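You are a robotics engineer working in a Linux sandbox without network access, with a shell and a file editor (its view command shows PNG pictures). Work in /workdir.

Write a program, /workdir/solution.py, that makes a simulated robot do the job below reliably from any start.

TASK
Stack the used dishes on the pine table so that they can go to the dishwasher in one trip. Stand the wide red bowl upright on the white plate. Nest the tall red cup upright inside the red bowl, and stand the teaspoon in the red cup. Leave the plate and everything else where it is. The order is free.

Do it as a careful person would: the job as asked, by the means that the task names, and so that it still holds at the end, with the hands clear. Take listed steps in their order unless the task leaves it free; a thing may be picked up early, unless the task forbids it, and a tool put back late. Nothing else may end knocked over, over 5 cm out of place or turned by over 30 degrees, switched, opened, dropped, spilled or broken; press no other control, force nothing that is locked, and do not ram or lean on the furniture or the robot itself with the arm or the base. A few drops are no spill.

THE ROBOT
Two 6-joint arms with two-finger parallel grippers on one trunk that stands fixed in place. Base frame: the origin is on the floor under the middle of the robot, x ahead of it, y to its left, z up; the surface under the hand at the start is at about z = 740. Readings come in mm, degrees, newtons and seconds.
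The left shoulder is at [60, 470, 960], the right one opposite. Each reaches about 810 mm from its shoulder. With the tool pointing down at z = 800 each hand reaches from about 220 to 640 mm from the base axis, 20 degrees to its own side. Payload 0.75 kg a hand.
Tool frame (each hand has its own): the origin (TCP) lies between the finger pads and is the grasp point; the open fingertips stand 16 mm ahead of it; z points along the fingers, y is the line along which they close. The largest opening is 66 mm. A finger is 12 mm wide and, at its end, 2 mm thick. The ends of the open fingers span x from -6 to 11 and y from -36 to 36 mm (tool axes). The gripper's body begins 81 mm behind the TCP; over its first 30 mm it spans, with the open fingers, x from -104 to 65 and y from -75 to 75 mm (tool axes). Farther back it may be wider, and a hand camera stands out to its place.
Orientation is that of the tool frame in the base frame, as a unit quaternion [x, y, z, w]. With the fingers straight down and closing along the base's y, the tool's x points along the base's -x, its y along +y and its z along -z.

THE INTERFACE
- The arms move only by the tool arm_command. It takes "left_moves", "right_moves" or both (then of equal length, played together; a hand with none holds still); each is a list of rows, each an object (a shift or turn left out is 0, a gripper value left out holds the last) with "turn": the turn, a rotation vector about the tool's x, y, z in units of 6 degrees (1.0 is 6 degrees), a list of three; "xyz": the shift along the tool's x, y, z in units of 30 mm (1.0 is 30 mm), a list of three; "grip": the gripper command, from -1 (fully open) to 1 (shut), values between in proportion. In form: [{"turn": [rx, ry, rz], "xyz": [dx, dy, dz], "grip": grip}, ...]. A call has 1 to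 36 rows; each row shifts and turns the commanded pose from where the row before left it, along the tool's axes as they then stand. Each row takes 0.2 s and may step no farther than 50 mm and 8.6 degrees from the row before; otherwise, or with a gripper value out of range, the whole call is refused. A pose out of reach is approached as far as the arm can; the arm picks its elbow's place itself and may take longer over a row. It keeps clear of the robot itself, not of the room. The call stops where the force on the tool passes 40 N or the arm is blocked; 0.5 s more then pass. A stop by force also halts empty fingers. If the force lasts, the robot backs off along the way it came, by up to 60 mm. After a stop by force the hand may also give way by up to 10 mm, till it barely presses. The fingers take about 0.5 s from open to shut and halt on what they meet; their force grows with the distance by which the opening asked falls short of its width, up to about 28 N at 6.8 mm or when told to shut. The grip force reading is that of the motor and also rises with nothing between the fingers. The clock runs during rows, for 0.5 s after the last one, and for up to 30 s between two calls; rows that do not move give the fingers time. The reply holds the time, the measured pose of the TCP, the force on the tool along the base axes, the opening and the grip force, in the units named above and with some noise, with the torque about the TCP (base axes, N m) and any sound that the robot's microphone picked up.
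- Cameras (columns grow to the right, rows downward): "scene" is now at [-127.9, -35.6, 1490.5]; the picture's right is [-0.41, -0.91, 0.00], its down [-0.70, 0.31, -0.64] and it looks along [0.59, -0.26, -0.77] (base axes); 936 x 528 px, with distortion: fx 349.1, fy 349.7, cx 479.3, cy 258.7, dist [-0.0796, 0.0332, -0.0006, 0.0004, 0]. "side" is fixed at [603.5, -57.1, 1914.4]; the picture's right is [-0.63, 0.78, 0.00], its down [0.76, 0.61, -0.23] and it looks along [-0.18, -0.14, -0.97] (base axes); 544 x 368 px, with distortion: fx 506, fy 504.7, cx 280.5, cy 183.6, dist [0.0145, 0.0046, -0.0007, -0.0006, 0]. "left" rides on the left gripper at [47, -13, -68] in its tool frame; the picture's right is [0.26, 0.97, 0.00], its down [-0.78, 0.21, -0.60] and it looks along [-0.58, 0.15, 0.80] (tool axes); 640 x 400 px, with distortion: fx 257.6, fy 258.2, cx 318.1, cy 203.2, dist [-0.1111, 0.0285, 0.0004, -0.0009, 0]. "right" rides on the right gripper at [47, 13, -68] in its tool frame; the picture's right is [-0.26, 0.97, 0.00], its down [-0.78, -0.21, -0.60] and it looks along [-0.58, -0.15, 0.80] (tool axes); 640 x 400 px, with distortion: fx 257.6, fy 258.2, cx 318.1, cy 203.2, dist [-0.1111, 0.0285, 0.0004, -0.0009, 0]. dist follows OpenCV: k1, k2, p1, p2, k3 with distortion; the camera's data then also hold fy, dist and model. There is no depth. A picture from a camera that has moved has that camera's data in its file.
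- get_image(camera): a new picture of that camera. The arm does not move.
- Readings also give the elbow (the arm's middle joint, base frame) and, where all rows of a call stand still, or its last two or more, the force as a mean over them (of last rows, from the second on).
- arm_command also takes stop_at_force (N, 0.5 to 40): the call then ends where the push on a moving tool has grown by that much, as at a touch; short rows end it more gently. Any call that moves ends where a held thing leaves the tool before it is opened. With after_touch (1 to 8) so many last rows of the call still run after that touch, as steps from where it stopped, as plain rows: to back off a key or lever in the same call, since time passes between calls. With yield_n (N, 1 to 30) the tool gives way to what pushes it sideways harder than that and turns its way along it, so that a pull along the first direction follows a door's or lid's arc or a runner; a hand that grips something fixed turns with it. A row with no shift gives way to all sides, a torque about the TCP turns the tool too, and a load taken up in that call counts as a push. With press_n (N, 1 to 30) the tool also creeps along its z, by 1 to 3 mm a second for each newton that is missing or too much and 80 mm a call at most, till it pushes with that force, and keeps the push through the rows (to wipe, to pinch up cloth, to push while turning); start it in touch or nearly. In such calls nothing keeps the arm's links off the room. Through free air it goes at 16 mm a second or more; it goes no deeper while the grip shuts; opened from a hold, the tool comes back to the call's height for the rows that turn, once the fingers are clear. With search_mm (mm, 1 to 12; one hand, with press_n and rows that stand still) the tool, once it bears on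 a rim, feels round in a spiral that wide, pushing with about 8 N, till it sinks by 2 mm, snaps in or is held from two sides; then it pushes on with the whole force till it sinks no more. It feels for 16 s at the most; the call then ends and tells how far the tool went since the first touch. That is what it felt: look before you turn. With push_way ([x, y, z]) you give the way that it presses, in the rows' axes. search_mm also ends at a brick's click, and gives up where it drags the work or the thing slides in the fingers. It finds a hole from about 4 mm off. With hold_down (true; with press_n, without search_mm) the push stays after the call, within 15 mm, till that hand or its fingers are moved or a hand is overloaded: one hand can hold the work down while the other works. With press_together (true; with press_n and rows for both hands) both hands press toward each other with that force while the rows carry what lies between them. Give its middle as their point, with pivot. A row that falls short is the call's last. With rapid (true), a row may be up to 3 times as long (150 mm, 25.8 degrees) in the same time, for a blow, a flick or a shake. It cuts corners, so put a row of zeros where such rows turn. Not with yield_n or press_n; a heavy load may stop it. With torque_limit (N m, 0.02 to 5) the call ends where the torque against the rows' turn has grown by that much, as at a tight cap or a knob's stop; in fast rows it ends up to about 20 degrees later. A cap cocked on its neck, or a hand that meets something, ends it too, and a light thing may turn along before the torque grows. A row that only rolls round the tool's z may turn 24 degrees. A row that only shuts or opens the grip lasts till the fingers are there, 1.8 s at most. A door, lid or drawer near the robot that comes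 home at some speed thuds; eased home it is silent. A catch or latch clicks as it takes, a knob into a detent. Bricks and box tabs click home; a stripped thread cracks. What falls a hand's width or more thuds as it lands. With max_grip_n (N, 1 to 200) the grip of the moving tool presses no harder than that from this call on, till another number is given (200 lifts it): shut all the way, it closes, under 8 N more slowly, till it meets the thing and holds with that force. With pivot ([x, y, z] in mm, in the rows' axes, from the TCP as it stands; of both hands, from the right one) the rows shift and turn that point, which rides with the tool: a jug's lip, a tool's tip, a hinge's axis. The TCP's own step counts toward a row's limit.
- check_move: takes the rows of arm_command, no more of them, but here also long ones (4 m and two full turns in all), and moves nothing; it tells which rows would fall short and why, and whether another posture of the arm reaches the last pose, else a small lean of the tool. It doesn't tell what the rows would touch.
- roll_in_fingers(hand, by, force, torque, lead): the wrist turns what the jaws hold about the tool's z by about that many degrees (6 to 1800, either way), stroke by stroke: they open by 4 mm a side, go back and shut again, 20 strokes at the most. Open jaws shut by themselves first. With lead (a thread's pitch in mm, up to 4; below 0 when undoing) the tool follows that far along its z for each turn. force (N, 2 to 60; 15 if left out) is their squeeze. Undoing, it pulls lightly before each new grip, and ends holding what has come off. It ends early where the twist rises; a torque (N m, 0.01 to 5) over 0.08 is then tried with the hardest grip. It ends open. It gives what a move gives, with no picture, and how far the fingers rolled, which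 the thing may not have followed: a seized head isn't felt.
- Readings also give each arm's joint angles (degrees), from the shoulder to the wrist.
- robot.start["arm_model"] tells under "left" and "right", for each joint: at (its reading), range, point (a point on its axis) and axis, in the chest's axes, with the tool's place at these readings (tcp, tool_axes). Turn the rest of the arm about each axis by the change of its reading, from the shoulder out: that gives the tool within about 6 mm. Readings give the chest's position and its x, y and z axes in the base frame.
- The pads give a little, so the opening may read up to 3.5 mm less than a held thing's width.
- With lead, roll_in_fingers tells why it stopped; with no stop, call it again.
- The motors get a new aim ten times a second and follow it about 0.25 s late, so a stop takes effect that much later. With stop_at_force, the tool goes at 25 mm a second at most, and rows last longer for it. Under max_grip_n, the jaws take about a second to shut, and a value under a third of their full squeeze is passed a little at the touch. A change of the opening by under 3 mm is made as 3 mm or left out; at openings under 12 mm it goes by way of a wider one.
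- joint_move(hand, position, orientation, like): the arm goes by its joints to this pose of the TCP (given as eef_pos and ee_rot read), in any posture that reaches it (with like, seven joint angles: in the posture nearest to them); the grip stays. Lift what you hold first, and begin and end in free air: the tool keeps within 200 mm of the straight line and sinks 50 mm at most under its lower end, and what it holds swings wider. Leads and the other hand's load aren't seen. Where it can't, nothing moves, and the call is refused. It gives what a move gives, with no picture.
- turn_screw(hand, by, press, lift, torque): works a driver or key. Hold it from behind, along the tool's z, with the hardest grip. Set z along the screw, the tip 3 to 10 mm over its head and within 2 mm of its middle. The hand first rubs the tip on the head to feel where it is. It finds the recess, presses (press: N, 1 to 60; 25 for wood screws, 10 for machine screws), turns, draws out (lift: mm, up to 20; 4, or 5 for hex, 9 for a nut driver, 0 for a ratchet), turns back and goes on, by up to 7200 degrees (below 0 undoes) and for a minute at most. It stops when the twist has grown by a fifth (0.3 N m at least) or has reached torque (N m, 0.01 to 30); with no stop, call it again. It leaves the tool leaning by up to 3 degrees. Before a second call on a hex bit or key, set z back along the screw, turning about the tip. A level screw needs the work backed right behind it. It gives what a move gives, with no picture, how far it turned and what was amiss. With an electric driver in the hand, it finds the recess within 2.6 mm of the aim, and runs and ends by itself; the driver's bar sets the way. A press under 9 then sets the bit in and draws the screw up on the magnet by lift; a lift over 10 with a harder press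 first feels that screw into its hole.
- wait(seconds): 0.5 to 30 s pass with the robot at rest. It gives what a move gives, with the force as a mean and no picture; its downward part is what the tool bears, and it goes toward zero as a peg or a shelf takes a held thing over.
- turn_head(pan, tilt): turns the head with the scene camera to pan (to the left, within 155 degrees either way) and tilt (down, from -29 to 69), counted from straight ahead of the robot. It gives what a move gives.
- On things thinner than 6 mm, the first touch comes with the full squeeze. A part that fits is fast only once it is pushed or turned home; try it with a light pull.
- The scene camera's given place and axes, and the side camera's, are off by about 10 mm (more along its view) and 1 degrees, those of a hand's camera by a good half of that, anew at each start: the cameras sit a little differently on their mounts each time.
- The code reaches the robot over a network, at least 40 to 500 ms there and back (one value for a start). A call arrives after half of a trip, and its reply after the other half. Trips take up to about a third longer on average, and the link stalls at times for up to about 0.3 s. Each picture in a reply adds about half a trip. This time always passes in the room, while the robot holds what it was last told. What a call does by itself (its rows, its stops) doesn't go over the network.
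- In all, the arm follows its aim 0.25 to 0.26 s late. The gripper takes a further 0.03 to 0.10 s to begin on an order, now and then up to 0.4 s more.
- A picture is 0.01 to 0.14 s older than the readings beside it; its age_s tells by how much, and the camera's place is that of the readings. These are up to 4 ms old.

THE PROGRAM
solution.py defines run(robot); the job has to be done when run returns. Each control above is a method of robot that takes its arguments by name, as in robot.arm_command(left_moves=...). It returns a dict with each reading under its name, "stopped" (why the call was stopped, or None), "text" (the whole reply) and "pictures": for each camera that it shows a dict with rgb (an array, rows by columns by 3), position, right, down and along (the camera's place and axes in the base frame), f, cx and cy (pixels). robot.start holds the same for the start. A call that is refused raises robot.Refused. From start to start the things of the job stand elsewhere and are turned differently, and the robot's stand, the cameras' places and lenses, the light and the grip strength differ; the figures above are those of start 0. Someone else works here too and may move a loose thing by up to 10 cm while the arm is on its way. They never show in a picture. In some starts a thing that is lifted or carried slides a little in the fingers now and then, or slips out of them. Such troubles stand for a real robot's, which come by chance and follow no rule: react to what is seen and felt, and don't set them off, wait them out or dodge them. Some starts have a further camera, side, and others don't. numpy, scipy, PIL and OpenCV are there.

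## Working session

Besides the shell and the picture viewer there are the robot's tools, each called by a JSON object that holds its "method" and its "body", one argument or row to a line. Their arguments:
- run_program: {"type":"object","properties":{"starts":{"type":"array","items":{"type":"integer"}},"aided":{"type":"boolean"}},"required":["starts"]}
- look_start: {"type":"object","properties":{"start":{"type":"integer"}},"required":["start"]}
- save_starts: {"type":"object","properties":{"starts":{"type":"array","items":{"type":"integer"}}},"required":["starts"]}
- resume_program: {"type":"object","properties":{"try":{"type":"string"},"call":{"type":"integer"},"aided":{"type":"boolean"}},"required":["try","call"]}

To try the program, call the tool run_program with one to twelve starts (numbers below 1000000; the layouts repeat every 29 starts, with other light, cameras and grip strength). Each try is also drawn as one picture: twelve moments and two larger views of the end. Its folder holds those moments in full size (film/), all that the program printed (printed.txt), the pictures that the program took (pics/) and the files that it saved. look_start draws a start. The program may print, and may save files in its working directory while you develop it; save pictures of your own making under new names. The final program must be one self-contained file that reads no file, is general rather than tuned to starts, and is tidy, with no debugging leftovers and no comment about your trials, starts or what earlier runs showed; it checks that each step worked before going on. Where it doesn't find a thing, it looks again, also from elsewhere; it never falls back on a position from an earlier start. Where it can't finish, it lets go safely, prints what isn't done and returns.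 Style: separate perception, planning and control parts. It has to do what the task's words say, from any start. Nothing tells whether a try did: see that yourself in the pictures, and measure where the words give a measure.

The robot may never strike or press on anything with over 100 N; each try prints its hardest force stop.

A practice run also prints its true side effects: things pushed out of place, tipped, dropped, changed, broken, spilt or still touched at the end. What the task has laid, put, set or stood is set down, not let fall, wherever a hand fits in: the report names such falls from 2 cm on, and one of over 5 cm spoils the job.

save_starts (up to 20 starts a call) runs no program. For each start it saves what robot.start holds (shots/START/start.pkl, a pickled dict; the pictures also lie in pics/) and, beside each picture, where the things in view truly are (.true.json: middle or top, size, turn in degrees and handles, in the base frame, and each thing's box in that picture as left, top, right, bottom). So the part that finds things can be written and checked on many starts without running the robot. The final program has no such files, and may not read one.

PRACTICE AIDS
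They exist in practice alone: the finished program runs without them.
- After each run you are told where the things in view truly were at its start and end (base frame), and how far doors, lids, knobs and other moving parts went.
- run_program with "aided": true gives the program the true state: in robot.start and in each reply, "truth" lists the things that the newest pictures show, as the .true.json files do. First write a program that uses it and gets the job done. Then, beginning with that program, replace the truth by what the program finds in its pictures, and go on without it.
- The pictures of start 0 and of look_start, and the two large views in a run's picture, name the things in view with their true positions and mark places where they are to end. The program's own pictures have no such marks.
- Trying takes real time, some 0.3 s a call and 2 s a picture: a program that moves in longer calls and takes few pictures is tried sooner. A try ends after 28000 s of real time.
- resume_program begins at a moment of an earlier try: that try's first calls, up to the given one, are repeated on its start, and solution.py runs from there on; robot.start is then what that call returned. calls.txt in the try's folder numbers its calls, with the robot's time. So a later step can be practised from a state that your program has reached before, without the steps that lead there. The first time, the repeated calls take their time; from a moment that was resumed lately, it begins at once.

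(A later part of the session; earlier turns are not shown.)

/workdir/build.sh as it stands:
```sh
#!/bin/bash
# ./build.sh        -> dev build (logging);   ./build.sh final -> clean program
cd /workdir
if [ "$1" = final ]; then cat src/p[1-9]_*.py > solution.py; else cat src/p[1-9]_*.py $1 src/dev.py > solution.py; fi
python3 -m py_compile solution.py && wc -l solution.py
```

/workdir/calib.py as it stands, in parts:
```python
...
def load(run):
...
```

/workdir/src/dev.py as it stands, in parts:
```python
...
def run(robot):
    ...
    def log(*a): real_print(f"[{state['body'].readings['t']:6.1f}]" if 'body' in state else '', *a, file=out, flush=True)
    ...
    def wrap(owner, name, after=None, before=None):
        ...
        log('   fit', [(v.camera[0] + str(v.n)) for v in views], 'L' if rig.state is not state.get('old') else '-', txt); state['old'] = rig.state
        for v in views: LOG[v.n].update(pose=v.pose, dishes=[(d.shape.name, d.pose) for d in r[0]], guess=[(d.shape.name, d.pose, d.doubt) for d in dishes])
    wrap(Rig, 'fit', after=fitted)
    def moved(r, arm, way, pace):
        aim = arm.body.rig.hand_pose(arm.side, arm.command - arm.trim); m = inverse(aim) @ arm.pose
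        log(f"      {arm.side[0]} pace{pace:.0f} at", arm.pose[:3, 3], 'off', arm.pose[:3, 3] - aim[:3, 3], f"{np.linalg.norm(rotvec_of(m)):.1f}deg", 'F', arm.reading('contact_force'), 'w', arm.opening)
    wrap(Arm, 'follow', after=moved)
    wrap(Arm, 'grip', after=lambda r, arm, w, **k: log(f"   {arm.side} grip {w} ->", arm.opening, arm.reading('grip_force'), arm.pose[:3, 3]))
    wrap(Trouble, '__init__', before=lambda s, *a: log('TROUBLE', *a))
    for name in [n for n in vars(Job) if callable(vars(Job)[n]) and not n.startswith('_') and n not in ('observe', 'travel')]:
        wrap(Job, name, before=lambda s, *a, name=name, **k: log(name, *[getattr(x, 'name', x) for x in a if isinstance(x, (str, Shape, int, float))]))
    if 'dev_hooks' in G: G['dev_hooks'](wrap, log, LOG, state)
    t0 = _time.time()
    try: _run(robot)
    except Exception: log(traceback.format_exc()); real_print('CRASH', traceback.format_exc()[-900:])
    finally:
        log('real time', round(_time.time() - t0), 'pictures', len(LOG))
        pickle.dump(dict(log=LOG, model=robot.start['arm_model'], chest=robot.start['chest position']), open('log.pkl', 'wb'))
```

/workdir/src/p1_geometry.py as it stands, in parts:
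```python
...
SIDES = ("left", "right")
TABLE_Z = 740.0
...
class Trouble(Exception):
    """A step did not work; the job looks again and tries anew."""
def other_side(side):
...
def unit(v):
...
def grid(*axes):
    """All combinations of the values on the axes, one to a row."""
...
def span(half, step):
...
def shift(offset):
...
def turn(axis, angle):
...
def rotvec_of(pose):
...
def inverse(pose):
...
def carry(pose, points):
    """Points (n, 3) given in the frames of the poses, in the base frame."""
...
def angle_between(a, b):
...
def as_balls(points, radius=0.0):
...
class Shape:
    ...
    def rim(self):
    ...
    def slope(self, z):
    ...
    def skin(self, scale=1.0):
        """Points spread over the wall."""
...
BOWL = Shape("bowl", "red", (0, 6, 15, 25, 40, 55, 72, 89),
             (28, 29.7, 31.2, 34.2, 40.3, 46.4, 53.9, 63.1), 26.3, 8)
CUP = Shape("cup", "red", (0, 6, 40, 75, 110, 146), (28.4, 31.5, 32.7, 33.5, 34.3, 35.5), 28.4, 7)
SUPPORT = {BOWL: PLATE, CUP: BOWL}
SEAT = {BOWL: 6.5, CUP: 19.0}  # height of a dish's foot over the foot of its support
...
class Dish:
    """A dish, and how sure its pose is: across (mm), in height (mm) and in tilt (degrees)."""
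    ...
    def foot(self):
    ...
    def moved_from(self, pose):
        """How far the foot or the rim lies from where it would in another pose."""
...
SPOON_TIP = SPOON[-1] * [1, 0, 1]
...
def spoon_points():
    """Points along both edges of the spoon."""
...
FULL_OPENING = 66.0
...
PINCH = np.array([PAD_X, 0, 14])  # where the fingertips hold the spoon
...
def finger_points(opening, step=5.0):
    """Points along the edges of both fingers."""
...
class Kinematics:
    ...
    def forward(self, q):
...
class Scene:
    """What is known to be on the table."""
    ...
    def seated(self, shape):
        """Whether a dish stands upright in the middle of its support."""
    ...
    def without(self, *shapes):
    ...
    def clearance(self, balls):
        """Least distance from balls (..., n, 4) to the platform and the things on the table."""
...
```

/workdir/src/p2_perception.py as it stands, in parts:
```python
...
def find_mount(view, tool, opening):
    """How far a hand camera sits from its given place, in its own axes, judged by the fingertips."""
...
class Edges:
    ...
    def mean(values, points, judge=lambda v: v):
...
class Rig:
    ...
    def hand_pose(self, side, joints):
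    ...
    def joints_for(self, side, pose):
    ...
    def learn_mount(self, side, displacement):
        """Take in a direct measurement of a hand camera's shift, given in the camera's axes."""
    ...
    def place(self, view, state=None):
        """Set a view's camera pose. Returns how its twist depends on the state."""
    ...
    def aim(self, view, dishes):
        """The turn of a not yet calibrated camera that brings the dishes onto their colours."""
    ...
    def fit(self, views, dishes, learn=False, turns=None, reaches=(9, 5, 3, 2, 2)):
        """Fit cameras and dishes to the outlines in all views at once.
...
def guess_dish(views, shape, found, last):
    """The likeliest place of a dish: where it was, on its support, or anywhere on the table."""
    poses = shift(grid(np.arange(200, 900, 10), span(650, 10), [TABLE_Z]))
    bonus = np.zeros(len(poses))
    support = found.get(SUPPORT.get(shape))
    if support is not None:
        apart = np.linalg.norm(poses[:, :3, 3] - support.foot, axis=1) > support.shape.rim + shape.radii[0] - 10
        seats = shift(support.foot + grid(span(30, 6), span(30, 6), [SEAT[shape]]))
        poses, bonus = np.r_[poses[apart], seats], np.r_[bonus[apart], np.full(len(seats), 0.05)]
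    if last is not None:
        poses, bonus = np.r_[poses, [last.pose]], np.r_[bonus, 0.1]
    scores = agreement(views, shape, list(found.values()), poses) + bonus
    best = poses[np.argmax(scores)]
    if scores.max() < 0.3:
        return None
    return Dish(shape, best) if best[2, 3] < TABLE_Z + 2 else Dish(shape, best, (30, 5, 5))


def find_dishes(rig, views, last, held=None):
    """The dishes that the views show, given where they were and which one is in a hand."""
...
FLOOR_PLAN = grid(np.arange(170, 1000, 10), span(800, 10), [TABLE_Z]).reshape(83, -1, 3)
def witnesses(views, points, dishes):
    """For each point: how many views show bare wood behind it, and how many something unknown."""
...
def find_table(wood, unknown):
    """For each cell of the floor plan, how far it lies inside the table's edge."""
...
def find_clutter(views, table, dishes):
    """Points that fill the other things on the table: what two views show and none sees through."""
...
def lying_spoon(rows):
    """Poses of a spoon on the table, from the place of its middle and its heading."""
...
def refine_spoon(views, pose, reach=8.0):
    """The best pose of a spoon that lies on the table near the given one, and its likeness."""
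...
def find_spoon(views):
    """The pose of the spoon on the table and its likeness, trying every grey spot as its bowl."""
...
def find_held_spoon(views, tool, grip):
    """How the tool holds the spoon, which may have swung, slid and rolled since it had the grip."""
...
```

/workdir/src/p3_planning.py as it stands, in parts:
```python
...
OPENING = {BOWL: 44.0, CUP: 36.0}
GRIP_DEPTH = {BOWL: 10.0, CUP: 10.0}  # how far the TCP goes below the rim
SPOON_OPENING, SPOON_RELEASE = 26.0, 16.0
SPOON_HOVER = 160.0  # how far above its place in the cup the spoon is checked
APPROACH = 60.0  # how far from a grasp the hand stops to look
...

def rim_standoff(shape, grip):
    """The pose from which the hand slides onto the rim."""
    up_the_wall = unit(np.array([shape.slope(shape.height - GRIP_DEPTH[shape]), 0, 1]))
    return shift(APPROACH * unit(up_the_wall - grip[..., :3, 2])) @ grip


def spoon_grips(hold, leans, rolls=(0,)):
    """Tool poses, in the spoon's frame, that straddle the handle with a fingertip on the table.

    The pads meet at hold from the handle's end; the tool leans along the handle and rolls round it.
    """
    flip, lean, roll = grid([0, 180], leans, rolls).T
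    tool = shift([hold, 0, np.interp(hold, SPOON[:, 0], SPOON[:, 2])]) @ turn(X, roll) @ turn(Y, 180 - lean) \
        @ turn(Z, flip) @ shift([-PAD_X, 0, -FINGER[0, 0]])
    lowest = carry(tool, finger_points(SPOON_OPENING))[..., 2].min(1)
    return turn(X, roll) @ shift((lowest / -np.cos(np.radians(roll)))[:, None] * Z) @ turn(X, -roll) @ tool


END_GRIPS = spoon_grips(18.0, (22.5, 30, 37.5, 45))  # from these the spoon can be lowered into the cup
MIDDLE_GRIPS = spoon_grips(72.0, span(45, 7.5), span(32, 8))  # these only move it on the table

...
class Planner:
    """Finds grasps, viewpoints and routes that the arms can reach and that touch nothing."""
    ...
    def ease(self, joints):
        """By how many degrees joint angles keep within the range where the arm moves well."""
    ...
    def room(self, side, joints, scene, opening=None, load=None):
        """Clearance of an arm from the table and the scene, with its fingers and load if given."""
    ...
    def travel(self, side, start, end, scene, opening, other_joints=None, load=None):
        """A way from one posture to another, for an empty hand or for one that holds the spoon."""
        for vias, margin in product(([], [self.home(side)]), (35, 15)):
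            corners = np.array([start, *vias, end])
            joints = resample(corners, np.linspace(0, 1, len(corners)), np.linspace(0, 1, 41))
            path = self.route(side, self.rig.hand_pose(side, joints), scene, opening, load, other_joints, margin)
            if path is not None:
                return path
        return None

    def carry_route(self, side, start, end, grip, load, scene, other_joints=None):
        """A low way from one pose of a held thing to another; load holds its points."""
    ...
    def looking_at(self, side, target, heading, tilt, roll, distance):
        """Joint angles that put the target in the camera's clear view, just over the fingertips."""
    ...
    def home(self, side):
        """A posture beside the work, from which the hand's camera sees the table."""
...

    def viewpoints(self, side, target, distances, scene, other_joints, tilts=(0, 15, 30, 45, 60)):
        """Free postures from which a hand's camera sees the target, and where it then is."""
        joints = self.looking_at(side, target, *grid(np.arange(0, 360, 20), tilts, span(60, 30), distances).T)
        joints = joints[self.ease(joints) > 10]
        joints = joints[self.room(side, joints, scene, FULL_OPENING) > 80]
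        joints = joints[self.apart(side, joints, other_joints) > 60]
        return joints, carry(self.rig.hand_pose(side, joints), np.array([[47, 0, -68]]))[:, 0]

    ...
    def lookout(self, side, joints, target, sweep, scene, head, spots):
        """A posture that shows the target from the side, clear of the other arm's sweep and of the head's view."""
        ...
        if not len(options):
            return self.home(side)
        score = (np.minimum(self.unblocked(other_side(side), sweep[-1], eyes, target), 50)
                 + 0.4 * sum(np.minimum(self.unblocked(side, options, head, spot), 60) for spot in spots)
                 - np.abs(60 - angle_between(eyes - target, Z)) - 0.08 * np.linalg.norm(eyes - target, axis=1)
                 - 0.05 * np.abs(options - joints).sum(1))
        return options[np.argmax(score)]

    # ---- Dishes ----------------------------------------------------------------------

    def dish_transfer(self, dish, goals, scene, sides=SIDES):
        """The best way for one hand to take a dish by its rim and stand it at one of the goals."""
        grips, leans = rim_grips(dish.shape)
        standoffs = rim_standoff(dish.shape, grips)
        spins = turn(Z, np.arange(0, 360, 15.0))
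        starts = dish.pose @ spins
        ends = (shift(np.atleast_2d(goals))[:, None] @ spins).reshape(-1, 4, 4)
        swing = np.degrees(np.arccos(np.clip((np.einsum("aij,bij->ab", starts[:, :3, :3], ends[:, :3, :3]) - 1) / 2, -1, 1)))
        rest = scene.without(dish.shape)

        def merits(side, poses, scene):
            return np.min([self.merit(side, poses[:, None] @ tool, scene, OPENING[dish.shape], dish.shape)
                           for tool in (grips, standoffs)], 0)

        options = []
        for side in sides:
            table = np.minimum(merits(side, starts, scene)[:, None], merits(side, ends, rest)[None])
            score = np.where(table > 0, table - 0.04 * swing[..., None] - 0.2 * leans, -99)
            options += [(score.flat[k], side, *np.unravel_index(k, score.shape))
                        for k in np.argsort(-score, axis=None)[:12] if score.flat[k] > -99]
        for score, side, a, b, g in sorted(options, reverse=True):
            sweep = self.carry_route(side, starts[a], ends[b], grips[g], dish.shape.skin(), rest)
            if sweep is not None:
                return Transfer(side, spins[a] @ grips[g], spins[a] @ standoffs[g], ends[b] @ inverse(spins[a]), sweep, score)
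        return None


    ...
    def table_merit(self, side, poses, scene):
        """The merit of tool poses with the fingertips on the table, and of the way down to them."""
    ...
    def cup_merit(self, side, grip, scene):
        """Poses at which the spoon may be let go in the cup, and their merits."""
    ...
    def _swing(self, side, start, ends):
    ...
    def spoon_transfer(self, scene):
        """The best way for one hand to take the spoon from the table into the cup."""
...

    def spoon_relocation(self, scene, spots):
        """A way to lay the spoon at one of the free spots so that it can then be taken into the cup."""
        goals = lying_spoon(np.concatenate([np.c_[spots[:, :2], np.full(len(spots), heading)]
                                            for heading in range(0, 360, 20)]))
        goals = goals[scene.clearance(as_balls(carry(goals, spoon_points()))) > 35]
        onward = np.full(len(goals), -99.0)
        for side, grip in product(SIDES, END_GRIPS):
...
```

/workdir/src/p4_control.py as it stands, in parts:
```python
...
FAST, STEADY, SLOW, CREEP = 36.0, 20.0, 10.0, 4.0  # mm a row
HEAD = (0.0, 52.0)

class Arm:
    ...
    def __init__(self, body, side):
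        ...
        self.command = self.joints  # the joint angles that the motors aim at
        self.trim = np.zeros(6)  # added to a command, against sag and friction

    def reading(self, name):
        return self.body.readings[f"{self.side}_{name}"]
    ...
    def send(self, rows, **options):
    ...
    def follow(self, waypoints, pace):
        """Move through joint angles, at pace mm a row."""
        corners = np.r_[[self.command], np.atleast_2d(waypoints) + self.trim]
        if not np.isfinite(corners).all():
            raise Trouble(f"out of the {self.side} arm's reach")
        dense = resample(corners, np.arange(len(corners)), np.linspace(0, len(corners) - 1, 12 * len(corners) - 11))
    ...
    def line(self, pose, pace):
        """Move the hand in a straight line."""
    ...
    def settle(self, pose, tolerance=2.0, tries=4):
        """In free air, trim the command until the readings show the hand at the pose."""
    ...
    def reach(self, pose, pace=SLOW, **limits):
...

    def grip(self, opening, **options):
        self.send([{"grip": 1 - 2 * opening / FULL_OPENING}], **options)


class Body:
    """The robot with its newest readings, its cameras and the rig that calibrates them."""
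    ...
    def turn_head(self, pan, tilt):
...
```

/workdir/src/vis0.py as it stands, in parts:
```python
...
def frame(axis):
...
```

```bash
cd /workdir; python3 - <<'E'
p='src/p3_planning.py'; s=open(p).read()
s=s.replace("END_GRIPS = spoon_grips(18.0, (22.5, 30, 37.5, 45))","END_GRIPS = spoon_grips(18.0, (30, 35, 40, 45))")
s=s.replace("MIDDLE_GRIPS = spoon_grips(72.0, span(45, 7.5), span(32, 8))","MIDDLE_GRIPS = spoon_grips(72.0, span(45, 7.5), span(24, 8))")
s=s.replace('''    def viewpoints(self, side, target, distances, scene, other_joints, tilts=(0, 15, 30, 45, 60)):
        """Free postures from which a hand's camera sees the target, and where it then is."""
        joints = self.looking_at(side, target, *grid(np.arange(0, 360, 20), tilts, span(60, 30), distances).T)
        joints = joints[self.ease(joints) > 10]
        joints = joints[self.room(side, joints, scene, FULL_OPENING) > 80]
''','''    def viewpoints(self, side, target, distances, scene, other_joints, tilts=(0, 15, 30, 45, 60), rolls=span(60, 30)):
        """Free postures from which a hand's camera sees the target, and where it then is."""
        joints = self.looking_at(side, target, *grid(np.arange(0, 360, 20), tilts, rolls, distances).T)
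        joints = joints[self.ease(joints) > 10]
        joints = joints[self.room(side, joints, scene, FULL_OPENING) > 55]
''')
s=s.replace('''    # ---- Dishes ------''','''    def new_viewpoint(self, side, target, used, scene, other_joints):
        """A posture that shows the target and is as unlike the used ones as can be."""
        options, _ = self.viewpoints(side, target, (380, 460), scene, other_joints)
        options = options[(np.abs(options[:, 3]) < 70) & (np.abs(options[:, 5]) < 110)
                          & (self.rig.hand_pose(side, options)[:, 2, 3] > TABLE_Z + 240)]
        if not len(options):
            return self.home(side)
        novelty = np.linalg.norm((options[:, None] - np.array(used)) * [1, 1, 1, 0.7, 1, 0.3], axis=-1).min(1)
        return options[np.argmax(novelty)]

    def views_into(self, cup, scene):
        """For each hand that has one, the posture that best shows the inside of the cup; best first."""
        mouth = cup.foot + CUP.height * Z
        found = []
        for side in SIDES:
            options, eyes = self.viewpoints(side, mouth, (160, 190, 220), scene, self.home(other_side(side)),
                                            tilts=np.arange(0, 46, 7.5), rolls=span(180, 20))
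            cost = angle_between(eyes - mouth, Z) + 0.03 * np.abs(options - self.home(side)).sum(1)
            if len(options):
                found.append((cost.min(), side, options[np.argmin(cost)]))
        return [(side, joints) for _, side, joints in sorted(found, key=lambda option: option[0])]

    # ---- Dishes ------''')
s=s.replace('''        return None


    # ---- The spoon''','''        raise Trouble(f"no hand can take the {dish.shape.name} where it is to go")

    def dish_landing(self, side, dish, grip, goals, scene):
        """The best upright pose at one of the goals for a dish that is already in the hand."""
        ends = (shift(np.atleast_2d(goals))[:, None] @ turn(Z, np.arange(0, 360, 5.0))).reshape(-1, 4, 4)
        merit = self.merit(side, ends @ grip, scene, OPENING[dish.shape])
        effort = 0.03 * np.linalg.norm(ends[:, :3, 3] - dish.foot, axis=1) \\
            + 0.1 * np.linalg.norm(rotvec_of(inverse(dish.pose) @ ends), axis=1)
        if merit.max() <= 0:
            raise Trouble(f"the {side} hand cannot set the {dish.shape.name} down there")
        return ends[np.argmax(np.where(merit > 0, np.minimum(merit, 12) - effort, -np.inf))]

    def free_spots(self, shape, scene):
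        """Places on the table where a dish can stand."""
        return scene.spots[scene.clearance(as_balls(carry(shift(scene.spots), shape.skin()))) > 30]

    # ---- The spoon''')
s=s.replace('''    def spoon_relocation(self, scene, spots):
        """A way to lay the spoon at one of the free spots so that it can then be taken into the cup."""
        goals = lying_spoon(np.concatenate([np.c_[spots[:, :2], np.full(len(spots), heading)]
                                            for heading in range(0, 360, 20)]))
        goals = goals[scene.clearance(as_balls(carry(goals, spoon_points()))) > 35]
''','''    def spoon_landing(self, side, grip, goals, merits, start):
        """The best of the goals for a spoon that is already in the hand."""
        if merits.max() <= -99:
            raise Trouble(f"the {side} hand cannot set the spoon down there")
        return goals[np.argmax(merits - 0.1 * self._swing(side, start, goals @ grip))]

    def spoon_spots(self, scene):
        """Poses in which the spoon can lie free on the table."""
        goals = lying_spoon(np.concatenate([np.c_[scene.spots[:, :2], np.full(len(scene.spots), heading)]
                                            for heading in range(0, 360, 20)]))
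        return goals[scene.clearance(as_balls(carry(goals, spoon_points()))) > 35]

    def spoon_relocation(self, scene):
        """A way to lay the spoon elsewhere, so that it can then be taken into the cup."""
        goals = self.spoon_spots(scene)
''')
s=s.replace('''            if path is not None:
                return path
        return None

    def carry_route''','''            if path is not None:
                return path
        return None

    def carry_route''')
open(p,'w').write(s)

p='src/p4_control.py'; s=open(p).read()
s=s.replace('''    def grip(self, opening, **options):
        self.send([{"grip": 1 - 2 * opening / FULL_OPENING}], **options)
''','''    def touch_down(self):
        """Sink until the hand or its load bears lightly on something."""
        down = self.kinematics.forward(self.joints)[:3, :3].T @ -Z
        self.send([{}] * 6, press_n=TOUCH, push_way=down.tolist())
        self.command, self.trim, self.drifted = self.joints, np.zeros(6), True

    def renew_command(self):
        """A press moves the motors' aim by an untold amount; in free air, give them a known one."""
        if self.drifted:
            pose = self.kinematics.forward(self.command)
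            self.body.readings = self.body.robot.joint_move(
                hand=self.side, position=pose[:3, 3].tolist(),
                orientation=Rotation.from_matrix(pose[:3, :3]).as_quat().tolist())
            self.drifted = False

    def grip(self, opening):
        self.send([{"grip": 1 - 2 * opening / FULL_OPENING}])

    def pinches(self):
        """Whether the shut fingers have something thin between them."""
        return 0.6 < self.opening < 12 and self.reading("grip_force") > 10
''')
s=s.replace('''        self.trim = np.zeros(6)  # added to a command, against sag and friction
''','''        self.trim = np.zeros(6)  # added to a command, against sag and friction
        self.drifted = False
''')
s=s.replace("HEAD = (0.0, 52.0)","TOUCH = 3.0  # N\nHEAD = (0.0, 52.0)")
s=s.replace('''        """Move through joint angles, at pace mm a row."""
''','''        """Move through joint angles, at pace mm a row."""
        if waypoints is None:
            raise Trouble(f"the {self.side} arm has no free way")
''')
open(p,'w').write(s)
E
cat > src/p5_job.py <<'E'
# ======================================================================================
# The job
# ======================================================================================

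ROUNDS = 16  # the most steps that are tried, repeats included
SPOON_SEEN = 0.3  # the least likeness that counts as a sight of the spoon


@dataclass
class Load:
    """A thing in a hand: a dish's shape, or None for the spoon, and the tool's pose in its frame."""

    side: str
    shape: Shape
    grip: np.ndarray


class Job:
    def __init__(self, robot):
        self.body = Body(robot)
        self.rig, self.arms = self.body.rig, self.body.arms
        self.planner = Planner(self.rig)
        self.scene = Scene()
        self.load = None
        self.table_votes = 0
        self.head = None  # where the scene camera is, once the cameras are calibrated
        self.spoon_let_go = False

    def work(self):
        """Look, do the next step that is not done, and so on until all are done."""
        for _ in range(ROUNDS):
            try:
                self.withdraw()
                if self.head is None:
                    self.calibrate()
                views = self.survey()
                if not self.scene.seated(BOWL):
                    self.move_dish(BOWL)
                elif not self.scene.seated(CUP):
                    self.move_dish(CUP)
                elif self.locate_spoon(views):
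                    self.move_spoon()
                else:
                    self.withdraw()
                    print("Done: the bowl is on the plate, the cup in the bowl and the spoon in the cup.")
                    return
            except (Trouble, self.body.robot.Refused) as trouble:
                print(f"Trying again: {trouble}")
        self.give_up()

    def give_up(self):
        for _ in range(3):
            try:
                self.withdraw()
                break
            except (Trouble, self.body.robot.Refused) as trouble:
                print(f"Could not withdraw: {trouble}")
        missing = [f"the {shape.name} is not on the {SUPPORT[shape].name}" for shape in SUPPORT if not self.scene.seated(shape)]
        print("Not done: " + "; ".join(missing + ["the spoon was not seen in the cup."]))

    # ---- Moving about ----------------------------------------------------------------

    def travel(self, side, joints, pace=FAST, load=None):
        arm = self.arms[side]
        if np.abs(joints - arm.command).max() > 1:
            path = self.planner.travel(side, arm.joints, joints, self.scene, arm.opening,
                                       self.arms[other_side(side)].joints, load)
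            arm.trim = np.zeros(6)
            arm.follow(path, pace)
        if load is None:
            arm.renew_command()

    def withdraw(self):
        """Set down whatever is held and bring both arms home with open hands, the lower one first."""
        if self.load and self.arms[self.load.side].pinches():
            self.put_aside()
        self.load = None
        for side in sorted(SIDES, key=lambda side: self.arms[side].pose[2, 3]):
            self.travel(side, self.planner.home(side))
            if self.arms[side].opening < FULL_OPENING - 3:
                self.arms[side].grip(FULL_OPENING)

    def watch(self, plan, target, start):
        """Bring the free hand to where it sees the place of the work."""
        side = other_side(plan.side)
        sweep = np.r_[[self.arms[plan.side].joints], plan.sweep[::3], plan.sweep[-1:]]
        self.travel(side, self.planner.lookout(side, self.arms[side].joints, target, sweep, self.scene, self.head, [target, start]))

    # ---- Looking ---------------------------------------------------------------------

    def look(self, cameras=("scene", *SIDES)):
        return [self.body.look(camera) for camera in cameras]

    def see_dishes(self, views, needed=()):
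        """Bring the dishes in the scene up to date; the needed ones have to be in sight."""
        held = None
        if self.load and self.load.shape:
            tool = self.arms[self.load.side].pose
            held = Dish(self.load.shape, tool @ inverse(self.load.grip), (6, 6, 5))
        found = find_dishes(self.rig, views, self.scene.dishes, held)
        self.scene.dishes.update(found)
        if held and held.shape in found:
            self.load.grip = inverse(found[held.shape].pose) @ self.arms[self.load.side].pose
        for shape in needed:
            if shape not in found:
                raise Trouble(f"the {shape.name} is not where it should be")
        return found

    def calibrate(self):
        """Learn where the hands and cameras truly are, from several views of the dishes."""
        for pan in (0, 25, -25):
            self.body.turn_head(pan, HEAD_TILT)
            overview = self.body.look("scene")
            if len(self.see_dishes([overview])) == 3:
                break
        if len(self.scene.dishes) < 2:
            raise Trouble("the dishes are not in sight")
        middle = np.mean([dish.foot for dish in self.scene.dishes.values()], 0) + 40 * Z
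        views = [overview]
        for side, arm in self.arms.items():
            used = []
            for _ in range(3):
                if used:
                    self.travel(side, self.planner.new_viewpoint(side, middle, used, self.scene, self.arms[other_side(side)].joints))
                used.append(arm.joints)
                views.append(self.body.look(side))
                displacement, contrast = find_mount(views[-1], arm.kinematics.forward(arm.joints), arm.opening)
                if contrast > 0.35:
                    self.rig.learn_mount(side, displacement)
                dishes = list(self.scene.dishes.values())
                fitted, _ = self.rig.fit([overview, views[-1]], dishes, True, [np.zeros(3), self.rig.aim(views[-1], dishes)])
                self.scene.dishes = {dish.shape: dish for dish in fitted}
            self.travel(side, self.planner.home(side))
        for view in views:
            self.rig.place(view)
        self.table_votes = witnesses(views[1:], FLOOR_PLAN, self.scene.dishes.values())
        self.head = overview.eye

    def other_views(self):
        """Fresh views from other places, one after the other; both hands stay at home between them."""
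        middle = np.array([450, 0, TABLE_Z + 40])
        used = {side: [self.planner.home(side)] for side in SIDES}
        for side, across in zip(SIDES * 3, (150, -150, -50, 50, 300, -300)):
            used[side].append(self.planner.new_viewpoint(side, middle + across * Y, used[side], self.scene,
                                                         self.arms[other_side(side)].joints))
            self.travel(side, used[side][-1])
            view = self.body.look(side)
            self.travel(side, self.planner.home(side))
            yield view

    def survey(self):
        """Find the dishes, the table and the other things on it. Returns the views."""
        views = self.look()
        elsewhere = self.other_views()
        while len(self.see_dishes(views)) < 3:
            views.append(next(elsewhere, None))
            if views[-1] is None:
                raise Trouble("not all dishes are in sight")
        dishes = self.scene.dishes.values()
        self.table_votes = self.table_votes + witnesses(views, FLOOR_PLAN, dishes)
        table = find_table(*self.table_votes)
        self.scene.clutter = find_clutter(views, table, dishes)
        self.scene.spots = FLOOR_PLAN[::4, ::4][(table[::4, ::4] > 110) & (FLOOR_PLAN[::4, ::4, 0] < 650)]
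        return views

    def locate_spoon(self, views):
        """Find the spoon. Returns true if it lies on the table, false if it stands in the cup."""
        if self.spoon_let_go and self.spoon_stands():
            return False
        self.spoon_let_go = False
        elsewhere = self.other_views()
        while views[-1] is not None:
            self.scene.spoon, score = find_spoon(views)
            if score > 2 * SPOON_SEEN:
                return True
            if len(views) == 3 and self.spoon_stands():
                return False
            views.append(next(elsewhere, None))
        raise Trouble("the spoon is not in sight")

    def spoon_stands(self):
        """Look into the cup from above."""
        for side, joints in self.planner.views_into(self.scene.dishes[CUP], self.scene):
            self.travel(side, joints)
            views = self.look(("scene", side))
            cup = self.see_dishes(views, [CUP])[CUP]
            self.travel(side, self.planner.home(side))
            if spoon_within(views[1], cup) > SPOON_SEEN:
                return True
        return False

    # ---- Dishes ----------------------------------------------------------------------

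    def move_dish(self, shape):
        dish, seat = self.scene.dishes[shape], self.scene.seat(shape)
        plan = self.planner.dish_transfer(dish, seat, self.scene)
        self.watch(plan, seat + 0.6 * shape.height * Z, dish.foot + 40 * Z)
        self.take_dish(shape, plan)
        self.seat_dish(shape, plan.goal)

    def take_dish(self, shape, plan):
        arm, pose = self.arms[plan.side], self.scene.dishes[shape].pose

        def checked(tolerance):
            dish = self.see_dishes(self.look(("scene", plan.side)), [shape])[shape]
            if dish.moved_from(pose) > tolerance:
                raise Trouble(f"the {shape.name} has moved")
            return dish.pose

        self.travel(plan.side, self.rig.joints_for(plan.side, pose @ plan.standoff))
        pose = checked(20)
        arm.grip(OPENING[shape])
        arm.reach(pose @ plan.standoff, tolerance=4)
        arm.reach(pose @ plan.grip)
        pose = checked(10)
        arm.settle(pose @ plan.grip)
        arm.grip(0)
        self.load = Load(plan.side, shape, inverse(pose) @ arm.pose)
        self.check_hold()
        arm.reach(shift(20 * Z) @ arm.pose, tolerance=6)

    def check_hold(self):
        if not self.arms[self.load.side].pinches():
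            raise Trouble(f"the {self.load.side} hand holds nothing")

    def carry_dish(self, pose):
        side, shape, arm = self.load.side, self.load.shape, self.arms[self.load.side]
        path = self.planner.carry_route(side, arm.pose @ inverse(self.load.grip), pose, self.load.grip, shape.skin(),
                                        self.scene.without(shape), self.arms[other_side(side)].joints)
        arm.follow(path, STEADY)

    def seat_dish(self, shape, goal):
        """Carry the held dish over its support, looking again at every stop, and set it down."""
        support, arm = SUPPORT[shape], self.arms[self.load.side]
        over = support.height - SEAT[shape] + 25
        for _ in range(8):
            self.check_hold()
            dish = self.see_dishes(self.look(), [shape, support])[shape]
            if support in SUPPORT and not self.scene.seated(support):
                raise Trouble(f"the {support.name} has left its place")
            seat = self.scene.seat(shape)
            if np.linalg.norm(goal[:3, 3] - seat) > 15:
                goal = self.planner.dish_landing(arm.side, dish, self.load.grip, seat, self.scene.without(shape))
            goal[:3, 3] = seat
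            aside, height = np.hypot(*(dish.foot - seat)[:2]), (dish.foot - seat)[2]
            if aside > 18 or dish.tilt > 15:
                self.carry_dish(shift(over * Z) @ goal)
            elif aside > 3.5 or dish.tilt > 3.5 or height > 16:
                if height > 30:
                    arm.reach(shift(height * Z) @ goal @ self.load.grip, tolerance=4)
                arm.reach(shift(10 * Z) @ goal @ self.load.grip)
            else:
                return self.set_dish_down(goal)
        raise Trouble(f"the {shape.name} does not come to rest over the {support.name}")

    def set_dish_down(self, goal):
        shape, arm = self.load.shape, self.arms[self.load.side]
        arm.touch_down()
        self.check_hold()
        dish = self.see_dishes(self.look(), [shape])[shape]
        if dish.foot[2] - goal[2, 3] > 8:
            raise Trouble(f"the {shape.name} is not down")
        arm.grip(OPENING[shape])
        way = rim_way(shape, self.load.grip)
        self.load = None
        arm.line(dish.pose @ shift(APPROACH * way) @ inverse(dish.pose) @ arm.pose, SLOW)

    def put_aside(self):
        """Set the held thing down on a free part of the table."""
        side, shape, grip = self.load.side, self.load.shape, self.load.grip
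        arm = self.arms[side]
        self.travel(other_side(side), self.planner.home(other_side(side)))
        if shape is None:
            goals = self.planner.spoon_spots(self.scene)
            merits = self.planner.table_merit(side, goals @ grip, self.scene)
            return self.lay_spoon(self.planner.spoon_landing(side, grip, goals, np.where(merits > 0, merits, -99), arm.pose))
        rest = self.scene.without(shape)
        goal = self.planner.dish_landing(side, Dish(shape, arm.pose @ inverse(grip)), grip, self.planner.free_spots(shape, rest), rest)
        self.carry_dish(shift(30 * Z) @ goal)
        self.see_dishes(self.look())
        arm.reach(shift(10 * Z) @ goal @ self.load.grip)
        self.set_dish_down(goal)

    # ---- The spoon -------------------------------------------------------------------

    def move_spoon(self):
        plan = self.planner.spoon_transfer(self.scene)
        if plan is not None:
            self.watch(plan, self.scene.dishes[CUP].foot + CUP.height * Z, self.scene.spoon[:3, 3])
            self.take_spoon(plan)
            self.stand_spoon(plan.goal)
            return
        plan = self.planner.spoon_relocation(self.scene)
        if plan is None:
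            raise Trouble("no hand can take the spoon")
        self.take_spoon(plan)
        self.lay_spoon(plan.goal)

    def take_spoon(self, plan):
        arm = self.arms[plan.side]

        def checked(reach):
            pose, score = refine_spoon(self.look([plan.side]), self.scene.spoon, reach)
            if score < SPOON_SEEN:
                raise Trouble("the spoon is not where it was")
            self.scene.spoon = pose
            return pose @ plan.grip

        self.travel(plan.side, self.rig.joints_for(plan.side, self.scene.spoon @ plan.standoff))
        grasp = checked(12)
        arm.grip(40)
        arm.reach(shift(14 * Z) @ grasp, tolerance=3)
        grasp = checked(4)
        arm.grip(SPOON_OPENING)
        arm.reach(shift(8 * Z) @ grasp, tolerance=3)
        arm.touch_down()
        arm.grip(0)
        self.load = Load(plan.side, None, plan.grip)
        self.check_hold()
        arm.line(shift(45 * Z) @ arm.pose, SLOW)
        self.check_hold()

    def carry_spoon(self, pose):
        side, grip = self.load.side, self.load.grip
        self.travel(side, self.rig.joints_for(side, pose @ grip), STEADY, carry(inverse(grip), spoon_points()))
        self.check_hold()

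    def lay_spoon(self, goal):
        arm, grip = self.arms[self.load.side], self.load.grip
        self.carry_spoon(shift(45 * Z) @ goal)
        arm.reach(shift(12 * Z) @ goal @ grip, tolerance=4)
        arm.touch_down()
        arm.grip(SPOON_OPENING)
        self.load = None
        arm.line(shift(50 * Z) @ arm.pose, SLOW)

    def stand_spoon(self, goal):
        """Carry the held spoon over the cup, see how it hangs, and lower it in."""
        side, arm = self.load.side, self.arms[self.load.side]
        self.carry_spoon(shift(SPOON_HOVER * Z) @ goal)
        for _ in range(5):
            views = self.look()
            self.see_dishes(views, [CUP])
            if not (self.scene.seated(BOWL) and self.scene.seated(CUP)):
                raise Trouble("the stack has been disturbed")
            grip, score = find_held_spoon(views, arm.pose, self.load.grip)
            if score < SPOON_SEEN:
                raise Trouble("the spoon is not seen in the hand")
            self.load.grip = grip
            goal = self.planner.spoon_landing(side, grip, *self.planner.cup_merit(side, grip, self.scene), arm.pose)
            hover = shift(SPOON_HOVER * Z) @ goal @ grip
            miss = np.linalg.norm(carry(hover @ inverse(grip), SPOON_TIP[None]) - carry(arm.pose @ inverse(grip), SPOON_TIP[None]))
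            if miss > 40:
                self.carry_spoon(shift(SPOON_HOVER * Z) @ goal)
                continue
            arm.reach(hover, tolerance=3)
            if miss < 12:
                break
        else:
            raise Trouble("the spoon does not come to rest over the cup")
        arm.reach(shift(20 * Z) @ goal @ grip, tolerance=2.5)
        self.see_dishes(self.look())
        arm.reach(goal @ grip, CREEP, tries=2)
        self.see_dishes(self.look())
        self.check_hold()
        arm.grip(SPOON_RELEASE)
        self.load, self.spoon_let_go = None, True
        arm.line(shift(50 * Z) @ arm.pose, SLOW)


def run(robot):
    Job(robot).work()
E
python3 - <<'E'
p='/workdir/src/p3_planning.py'; s=open(p).read()
a=s.index('def rim_standoff'); b=s.index('def spoon_grips')
s=s[:a]+'''def rim_way(shape, grip):
    """The direction, in a dish's frame, in which the hand slides off the rim."""
    up_the_wall = unit(unit(grip[..., :3, 3] * [1, 1, 0]) * shape.slope(shape.height - GRIP_DEPTH[shape]) + Z)
    return unit(up_the_wall - grip[..., :3, 2])


'''+s[b:]
s=s.replace("standoffs = rim_standoff(dish.shape, grips)","standoffs = shift(APPROACH * rim_way(dish.shape, grips)) @ grips")
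open(p,'w').write(s)
p='/workdir/src/p4_control.py'; s=open(p).read()
s=s.replace("HEAD = (0.0, 52.0)","HEAD_TILT = 52.0")
open(p,'w').write(s)
p='/workdir/src/p2_perception.py'; s=open(p).read()
s=s.rstrip('\n')+'''


def spoon_within(view, cup):
    """How well a view into the cup shows a spoon that stands in it."""
    return 1.0


'''
open(p,'w').write(s)
p='/workdir/src/dev.py'; s=open(p).read()
s=s.replace("    wrap(Trouble,","""    def spoon_txt(pose):
        t = [t for t in state.get('truth') or [] if t['name'] == 'teaspoon']
        c = carry(pose, np.array([[70, 0, 7.]]))[0]
        return f"{c} yaw {np.degrees(np.arctan2(pose[1, 0], pose[0, 0])):.0f} z {carry(pose, spoon_points())[:, 2].min():.0f}" + (f" err{c - t[0]['centre']} T{t[0]['yaw'], t[0]['tilt'], t[0]['foot_top_z']}" if t else '')
    def mark(views, pose):
        for v in views: LOG[v.n].update(spoon=pose, pose=v.pose)
    def found(r, views, *a):
        if r[0] is not None and sys._getframe(2).f_code.co_name != 'find_spoon': log('   spoon', [(v.camera[0] + str(v.n)) for v in views], f'{r[1]:.2f}', spoon_txt(r[0])); mark(views, r[0])
    wrap(G, 'find_spoon', after=found); wrap(G, 'refine_spoon', after=found)
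    def heldf(r, views, tool, grip):
        log('   held', [(v.camera[0] + str(v.n)) for v in views], f'{r[1]:.2f}', spoon_txt(tool @ inverse(r[0])), 'change', rotvec_of(grip @ inverse(r[0])), 'hold', carry(r[0], PINCH[None])[0]); mark(views, tool @ inverse(r[0]))
        for v in views: LOG[v.n].update(tool=tool, grip=grip)
    wrap(G, 'find_held_spoon', after=heldf)
    wrap(G, 'spoon_within', after=lambda r, v, cup: log('   within', v.n, f'{r:.2f}'))
    wrap(Arm, 'touch_down', after=lambda r, arm: log('   touch', arm.pose[:3, 3], arm.reading('contact_force'), 'tips', carry(arm.pose, finger_points(arm.opening))[:, 2].min().round(1)))
    wrap(Trouble,""")
s=s.replace("('observe', 'travel')","('look', 'travel', 'see_dishes', 'check_hold')")
open(p,'w').write(s)
E
./build.sh
```

```text
1756 solution.py
```

{"method": "run_program", "body": {
  "starts": [4,6,7],
  "aided": true
}}

```text
start 4: the program ran to its end; ended at 586 s after 355 calls; force stops 0; side effects: none; picture: runs/013_start4/film.png
truly, at the start (base frame, mm): red bowl middle [489.0, 107.0, 785.0], turned 139.0 degrees; side plate middle [331.0, -159.0, 750.0], turned 99.0 degrees; red cup middle [629.0, -206.0, 813.0], turned 81.0 degrees; teaspoon middle [325.0, 164.0, 747.0], turned 133.0 degrees
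truly, at the end (base frame, mm): red bowl middle [329.0, -161.0, 791.0], turned 145.0 degrees; side plate middle [331.0, -159.0, 750.0], turned 99.0 degrees; red cup middle [329.0, -161.0, 840.0], turned 105.0 degrees; teaspoon middle [332.0, -166.0, 836.0], turned 134.0 degrees
Trying again: the bowl has left its place
Trying again: the cup is not where it should be
Trying again: the cup is not where it should be
Trying again: the cup is not where it should be
Trying again: the cup is not where it should be
Trying again: the cup is not where it should be
Trying again: the cup is not where it should be
Trying again: the cup is not where it should be
Trying again: the cup is not where it should be
Trying again: the cup is not where it should be
Trying again: the cup is not where it should be
Not done: the spoon was not seen in the cup.

start 6: the program ran to its end; ended at 392 s after 259 calls; force stops 0; side effects: none; picture: runs/013_start6/film.png
truly, at the start (base frame, mm): red bowl middle [540.0, 51.0, 785.0], turned -143.0 degrees; side plate middle [288.0, -202.0, 750.0], turned 105.0 degrees; red cup middle [485.0, -192.0, 813.0], turned -59.0 degrees; teaspoon middle [276.0, 181.0, 747.0], turned -159.0 degrees
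truly, at the end (base frame, mm): red bowl middle [286.0, -200.0, 791.0], turned -140.0 degrees; side plate middle [288.0, -202.0, 750.0], turned 105.0 degrees; red cup middle [285.0, -200.0, 840.0], turned -72.0 degrees; teaspoon middle [290.0, -203.0, 837.0], turned 139.0 degrees
Trying again: the cup is not where it should be
Trying again: the cup is not where it should be
Trying again: the cup is not where it should be
Trying again: the cup is not where it should be
Trying again: the cup is not where it should be
Trying again: the cup is not where it should be
Trying again: the cup is not where it should be
Trying again: the cup is not where it should be
Trying again: the cup is not where it should be
Trying again: the cup is not where it should be
Trying again: the cup is not where it should be
Trying again: the cup is not where it should be
Not done: the spoon was not seen in the cup.

start 7: the program ran to its end; ended at 310 s after 227 calls; force stops 1, the hardest at 40 N; side effects: table spoon on the floor; picture: runs/013_start7/film.png
truly, at the start (base frame, mm): red bowl middle [589.0, -18.0, 785.0], turned -56.0 degrees; side plate middle [330.0, -145.0, 750.0], turned 85.0 degrees; red cup middle [524.0, -364.0, 813.0], turned -60.0 degrees; teaspoon middle [320.0, 210.0, 747.0], turned -62.0 degrees
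truly, at the end (base frame, mm): red bowl middle [332.0, -153.0, 791.0], turned -8.0 degrees; side plate middle [330.0, -145.0, 750.0], turned 85.0 degrees; red cup middle [332.0, -152.0, 839.0], turned -58.0 degrees; teaspoon middle [392.0, 455.0, 8.0], turned -16.0 degrees
Trying again: the left arm stopped: stopped in row 1 (left hand): the force on the tool passed its limit at 40 N (the readings are from after the stop); the commanded pose is now the measured one
Trying again: the cup is not where it should be
Trying again: the cup is not where it should be
Trying again: the cup is not where it should be
Trying again: the cup is not where it should be
Trying again: the cup is not where it should be
Trying again: the cup is not where it should be
Trying again: the cup is not where it should be
Trying again: the cup is not where it should be
Trying again: the cup is not where it should be
Trying again: the cup is not where it should be
Trying again: the cup is not where it should be
Trying again: the cup is not where it should be
Trying again: the cup is not where it should be
Not done: the spoon was not seen in the cup.
```

```bash
cd /workdir; sed -n '/locate_spoon/,$p' runs/013_start7/out.txt | cut -c1-260 | head -50; cat runs/013_start7/calls.txt | sed -n 100,150p | cut -c1-200
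```

```text
[ 148.5] locate_spoon
[ 148.5] other_views
[ 148.5]    spoon ['s51', 'l52', 'r53'] 1.41 [314.5 213.1 747. ] yaw -61 z 742 err[-5.5  3.1  0. ] T(-62.0, 0, [740.0, 754.0])
[ 148.5] move_spoon
[ 148.5] take_spoon
[ 156.9]       l pace36 at [323.1 211.7 802.8] off [5.6 3.9 1.8] 1.1deg F [3.3, -2.6, 7.0] w 66.0
[ 156.9]    spoon ['l54'] 0.58 [312.5 213.1 747. ] yaw -61 z 742 err[-7.5  3.1  0. ] T(-62.0, 0, [740.0, 754.0])
[ 158.2]    left grip 40 -> 40.0 0.1 [322.9 211.3 801.6]
[ 159.8]       l pace10 at [321.8 210.8 772.3] off [6.4 3.  2.3] 1.3deg F [4.4, -2.0, 6.7] w 40.0
[ 160.7]       l pace10 at [318.  208.1 770.1] off [2.6 0.2 0.1] 0.7deg F [3.5, -1.7, 6.4] w 40.0
[ 160.7]    spoon ['l55'] 0.62 [315.  208.6 747. ] yaw -62 z 742 err[-5.  -1.4  0. ] T(-62.0, 0, [740.0, 754.0])
[ 162.3]    left grip 26.0 -> 26.0 0.2 [317.  208.2 769.1]
[ 163.2]       l pace10 at [314.3 208.8 761.1] off [-3.5  5.6 -2.9] 0.7deg F [-8.1, 9.8, 6.6] w 26.0
[ 164.2]       l pace10 at [317.7 203.5 762.6] off [-0.1  0.2 -1.4] 0.2deg F [-9.8, 11.0, 4.9] w 26.0
[ 166.1]    touch [317.2 203.9 757.8] [-8.9, 10.9, 14.3] tips 741.7
[ 167.0] TROUBLE the left arm stopped: stopped in row 1 (left hand): the force on the tool passed its limit at 40 N (the readings are from after the stop); the commanded pose is now the measured one
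[ 167.0] PRINT Trying again: the left arm stopped: stopped in row 1 (left hand): the force on the tool passed its limit at 40 N (the readings are from after the stop); the commanded pose is now the measured one
[ 167.0] withdraw
[ 170.6]       l pace36 at [ 311.6  437.  1079.7] off [-1.   1.2 -9.3] 1.7deg F [0.0, -1.3, -9.6] w 5.5
[ 172.8]    left grip 66.0 -> 65.5 0.1 [ 311.6  436.4 1082. ]
[ 172.8] survey
[ 172.8] other_views
[ 172.8]    fit ['s56', 'l57', 'r58'] L  | plate [ 325.8 -142.8  740.4] t0.3 133/166 err[-4.2  2.2  0.4] T0 | bowl [ 326.8 -150.7  747. ] t0.4 268/321 err[-5.   2.2  0.5] T0 | cup [ 322.  -147.5  767.2] t2.3 227/245 err[-7.3  3.7  1.2] T1
[ 172.8] locate_spoon
[ 172.8] other_views
[ 172.8]    spoon ['s56', 'l57', 'r58'] 0.51 [333. 367. 747.] yaw -178 z 742 err[-59. -88. 739.] T(-16.0, 176, [-3.0, 19.0])
[ 172.8] spoon_stands
[ 178.6]       r pace36 at [ 297.7 -151.   989.4] off [-2.6 -4.9 -4.7] 1.0deg F [-6.5, -13.0, -4.5] w 66.0
[ 178.6]    fit ['s59', 'r60'] L  | plate [ 326.9 -143.2  740.4] t0.3 131/135 err[-3.1  1.8  0.4] T0 | bowl [ 328.2 -152.2  746.9] t0.7 171/239 err[-3.5  1.3  0.4] T0
[ 178.6] TROUBLE the cup is not where it should be
[ 178.6] PRINT Trying again: the cup is not where it should be
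[ 178.6] withdraw
[ 183.2]       r pace36 at [ 319.7 -428.6 1089.5] off [ 2.4 -1.1 -4.8] 0.8deg F [11.6, -0.3, 6.0] w 66.0
[ 183.2] survey
[ 183.2] other_views
[ 183.2]    fit ['s61', 'l62', 'r63'] L  | plate [ 325.8 -142.7  740.4] t0.3 142/176 err[-4.2  2.3  0.4] T0 | bowl [ 326.8 -150.5  747.3] t0.3 269/324 err[-5.   2.3  0.8] T0 | cup [ 321.5 -147.1  767.5] t2.5 231/248 err[-7.5  4.   1.5] T1
[ 183.2] locate_spoon
[ 183.2] other_views
[ 183.2]    spoon ['s61', 'l62', 'r63'] 0.52 [333. 367. 747.] yaw -178 z 742 err[-59. -88. 739.] T(-16.0, 176, [-3.0, 19.0])
[ 183.2] spoon_stands
[ 189.1]       r pace36 at [ 296.8 -151.   988.9] off [-3.1 -5.2 -5.5] 0.9deg F [-5.8, -12.4, -2.8] w 66.0
[ 189.1]    fit ['s64', 'r65'] L  | plate [ 326.8 -143.1  740.4] t0.3 131/135 err[-3.2  1.9  0.4] T0 | bowl [ 328.4 -152.2  746.8] t0.6 169/240 err[-3.5  1.3  0.3] T0
[ 189.1] TROUBLE the cup is not where it should be
[ 189.1] PRINT Trying again: the cup is not where it should be
[ 189.1] withdraw
[ 193.9]       r pace36 at [ 320.9 -428.1 1089.4] off [ 3.4 -0.4 -5. ] 0.9deg F [12.8, 0.3, 5.5] w 66.0
[ 193.9] survey
[ 193.9] other_views
[ 193.9]    fit ['s66', 'l67', 'r68'] L  | plate [ 326.1 -142.6  740.4] t0.3 137/171 err[-4.   2.4  0.4] T0 | bowl [ 327.  -150.5  747.3] t0.3 266/321 err[-4.8  2.4  0.8] T0 | cup [ 322.4 -146.9  767.4] t2.2 230/247 err[-7.   4.1  1.4] T1
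[ 193.9] locate_spoon
100 127.8 s arm_command
101 127.9 s get_image
102 128.3 s get_image
103 128.6 s get_image
104 130.3 s arm_command
105 131.2 s arm_command
106 132.1 s arm_command
107 132.3 s get_image
108 132.6 s get_image
109 132.9 s get_image
110 135.5 s arm_command
111 135.7 s get_image
112 136.0 s get_image
113 136.3 s get_image
114 138.2 s arm_command
115 140.0 s arm_command
116 142.9 s arm_command
117 143.8 s joint_move
118 145.3 s arm_command
119 148.5 s arm_command
120 148.7 s get_image
121 149.0 s get_image
122 149.3 s get_image
123 156.9 s arm_command
124 157.1 s get_image
125 158.2 s arm_command
126 159.8 s arm_command
127 160.7 s arm_command
128 161.1 s get_image
129 162.3 s arm_command
130 163.2 s arm_command
131 164.2 s arm_command
132 166.1 s arm_command
133 167.0 s arm_command
134 170.6 s arm_command
135 171.5 s joint_move
136 172.8 s arm_command
137 172.9 s get_image
138 173.2 s get_image
139 173.5 s get_image
140 178.6 s arm_command
141 178.8 s get_image
142 179.1 s get_image
143 183.2 s arm_command
144 183.3 s get_image
145 183.7 s get_image
146 184.0 s get_image
147 189.1 s arm_command
148 189.2 s get_image
149 189.7 s get_image
150 193.9 s arm_command
```

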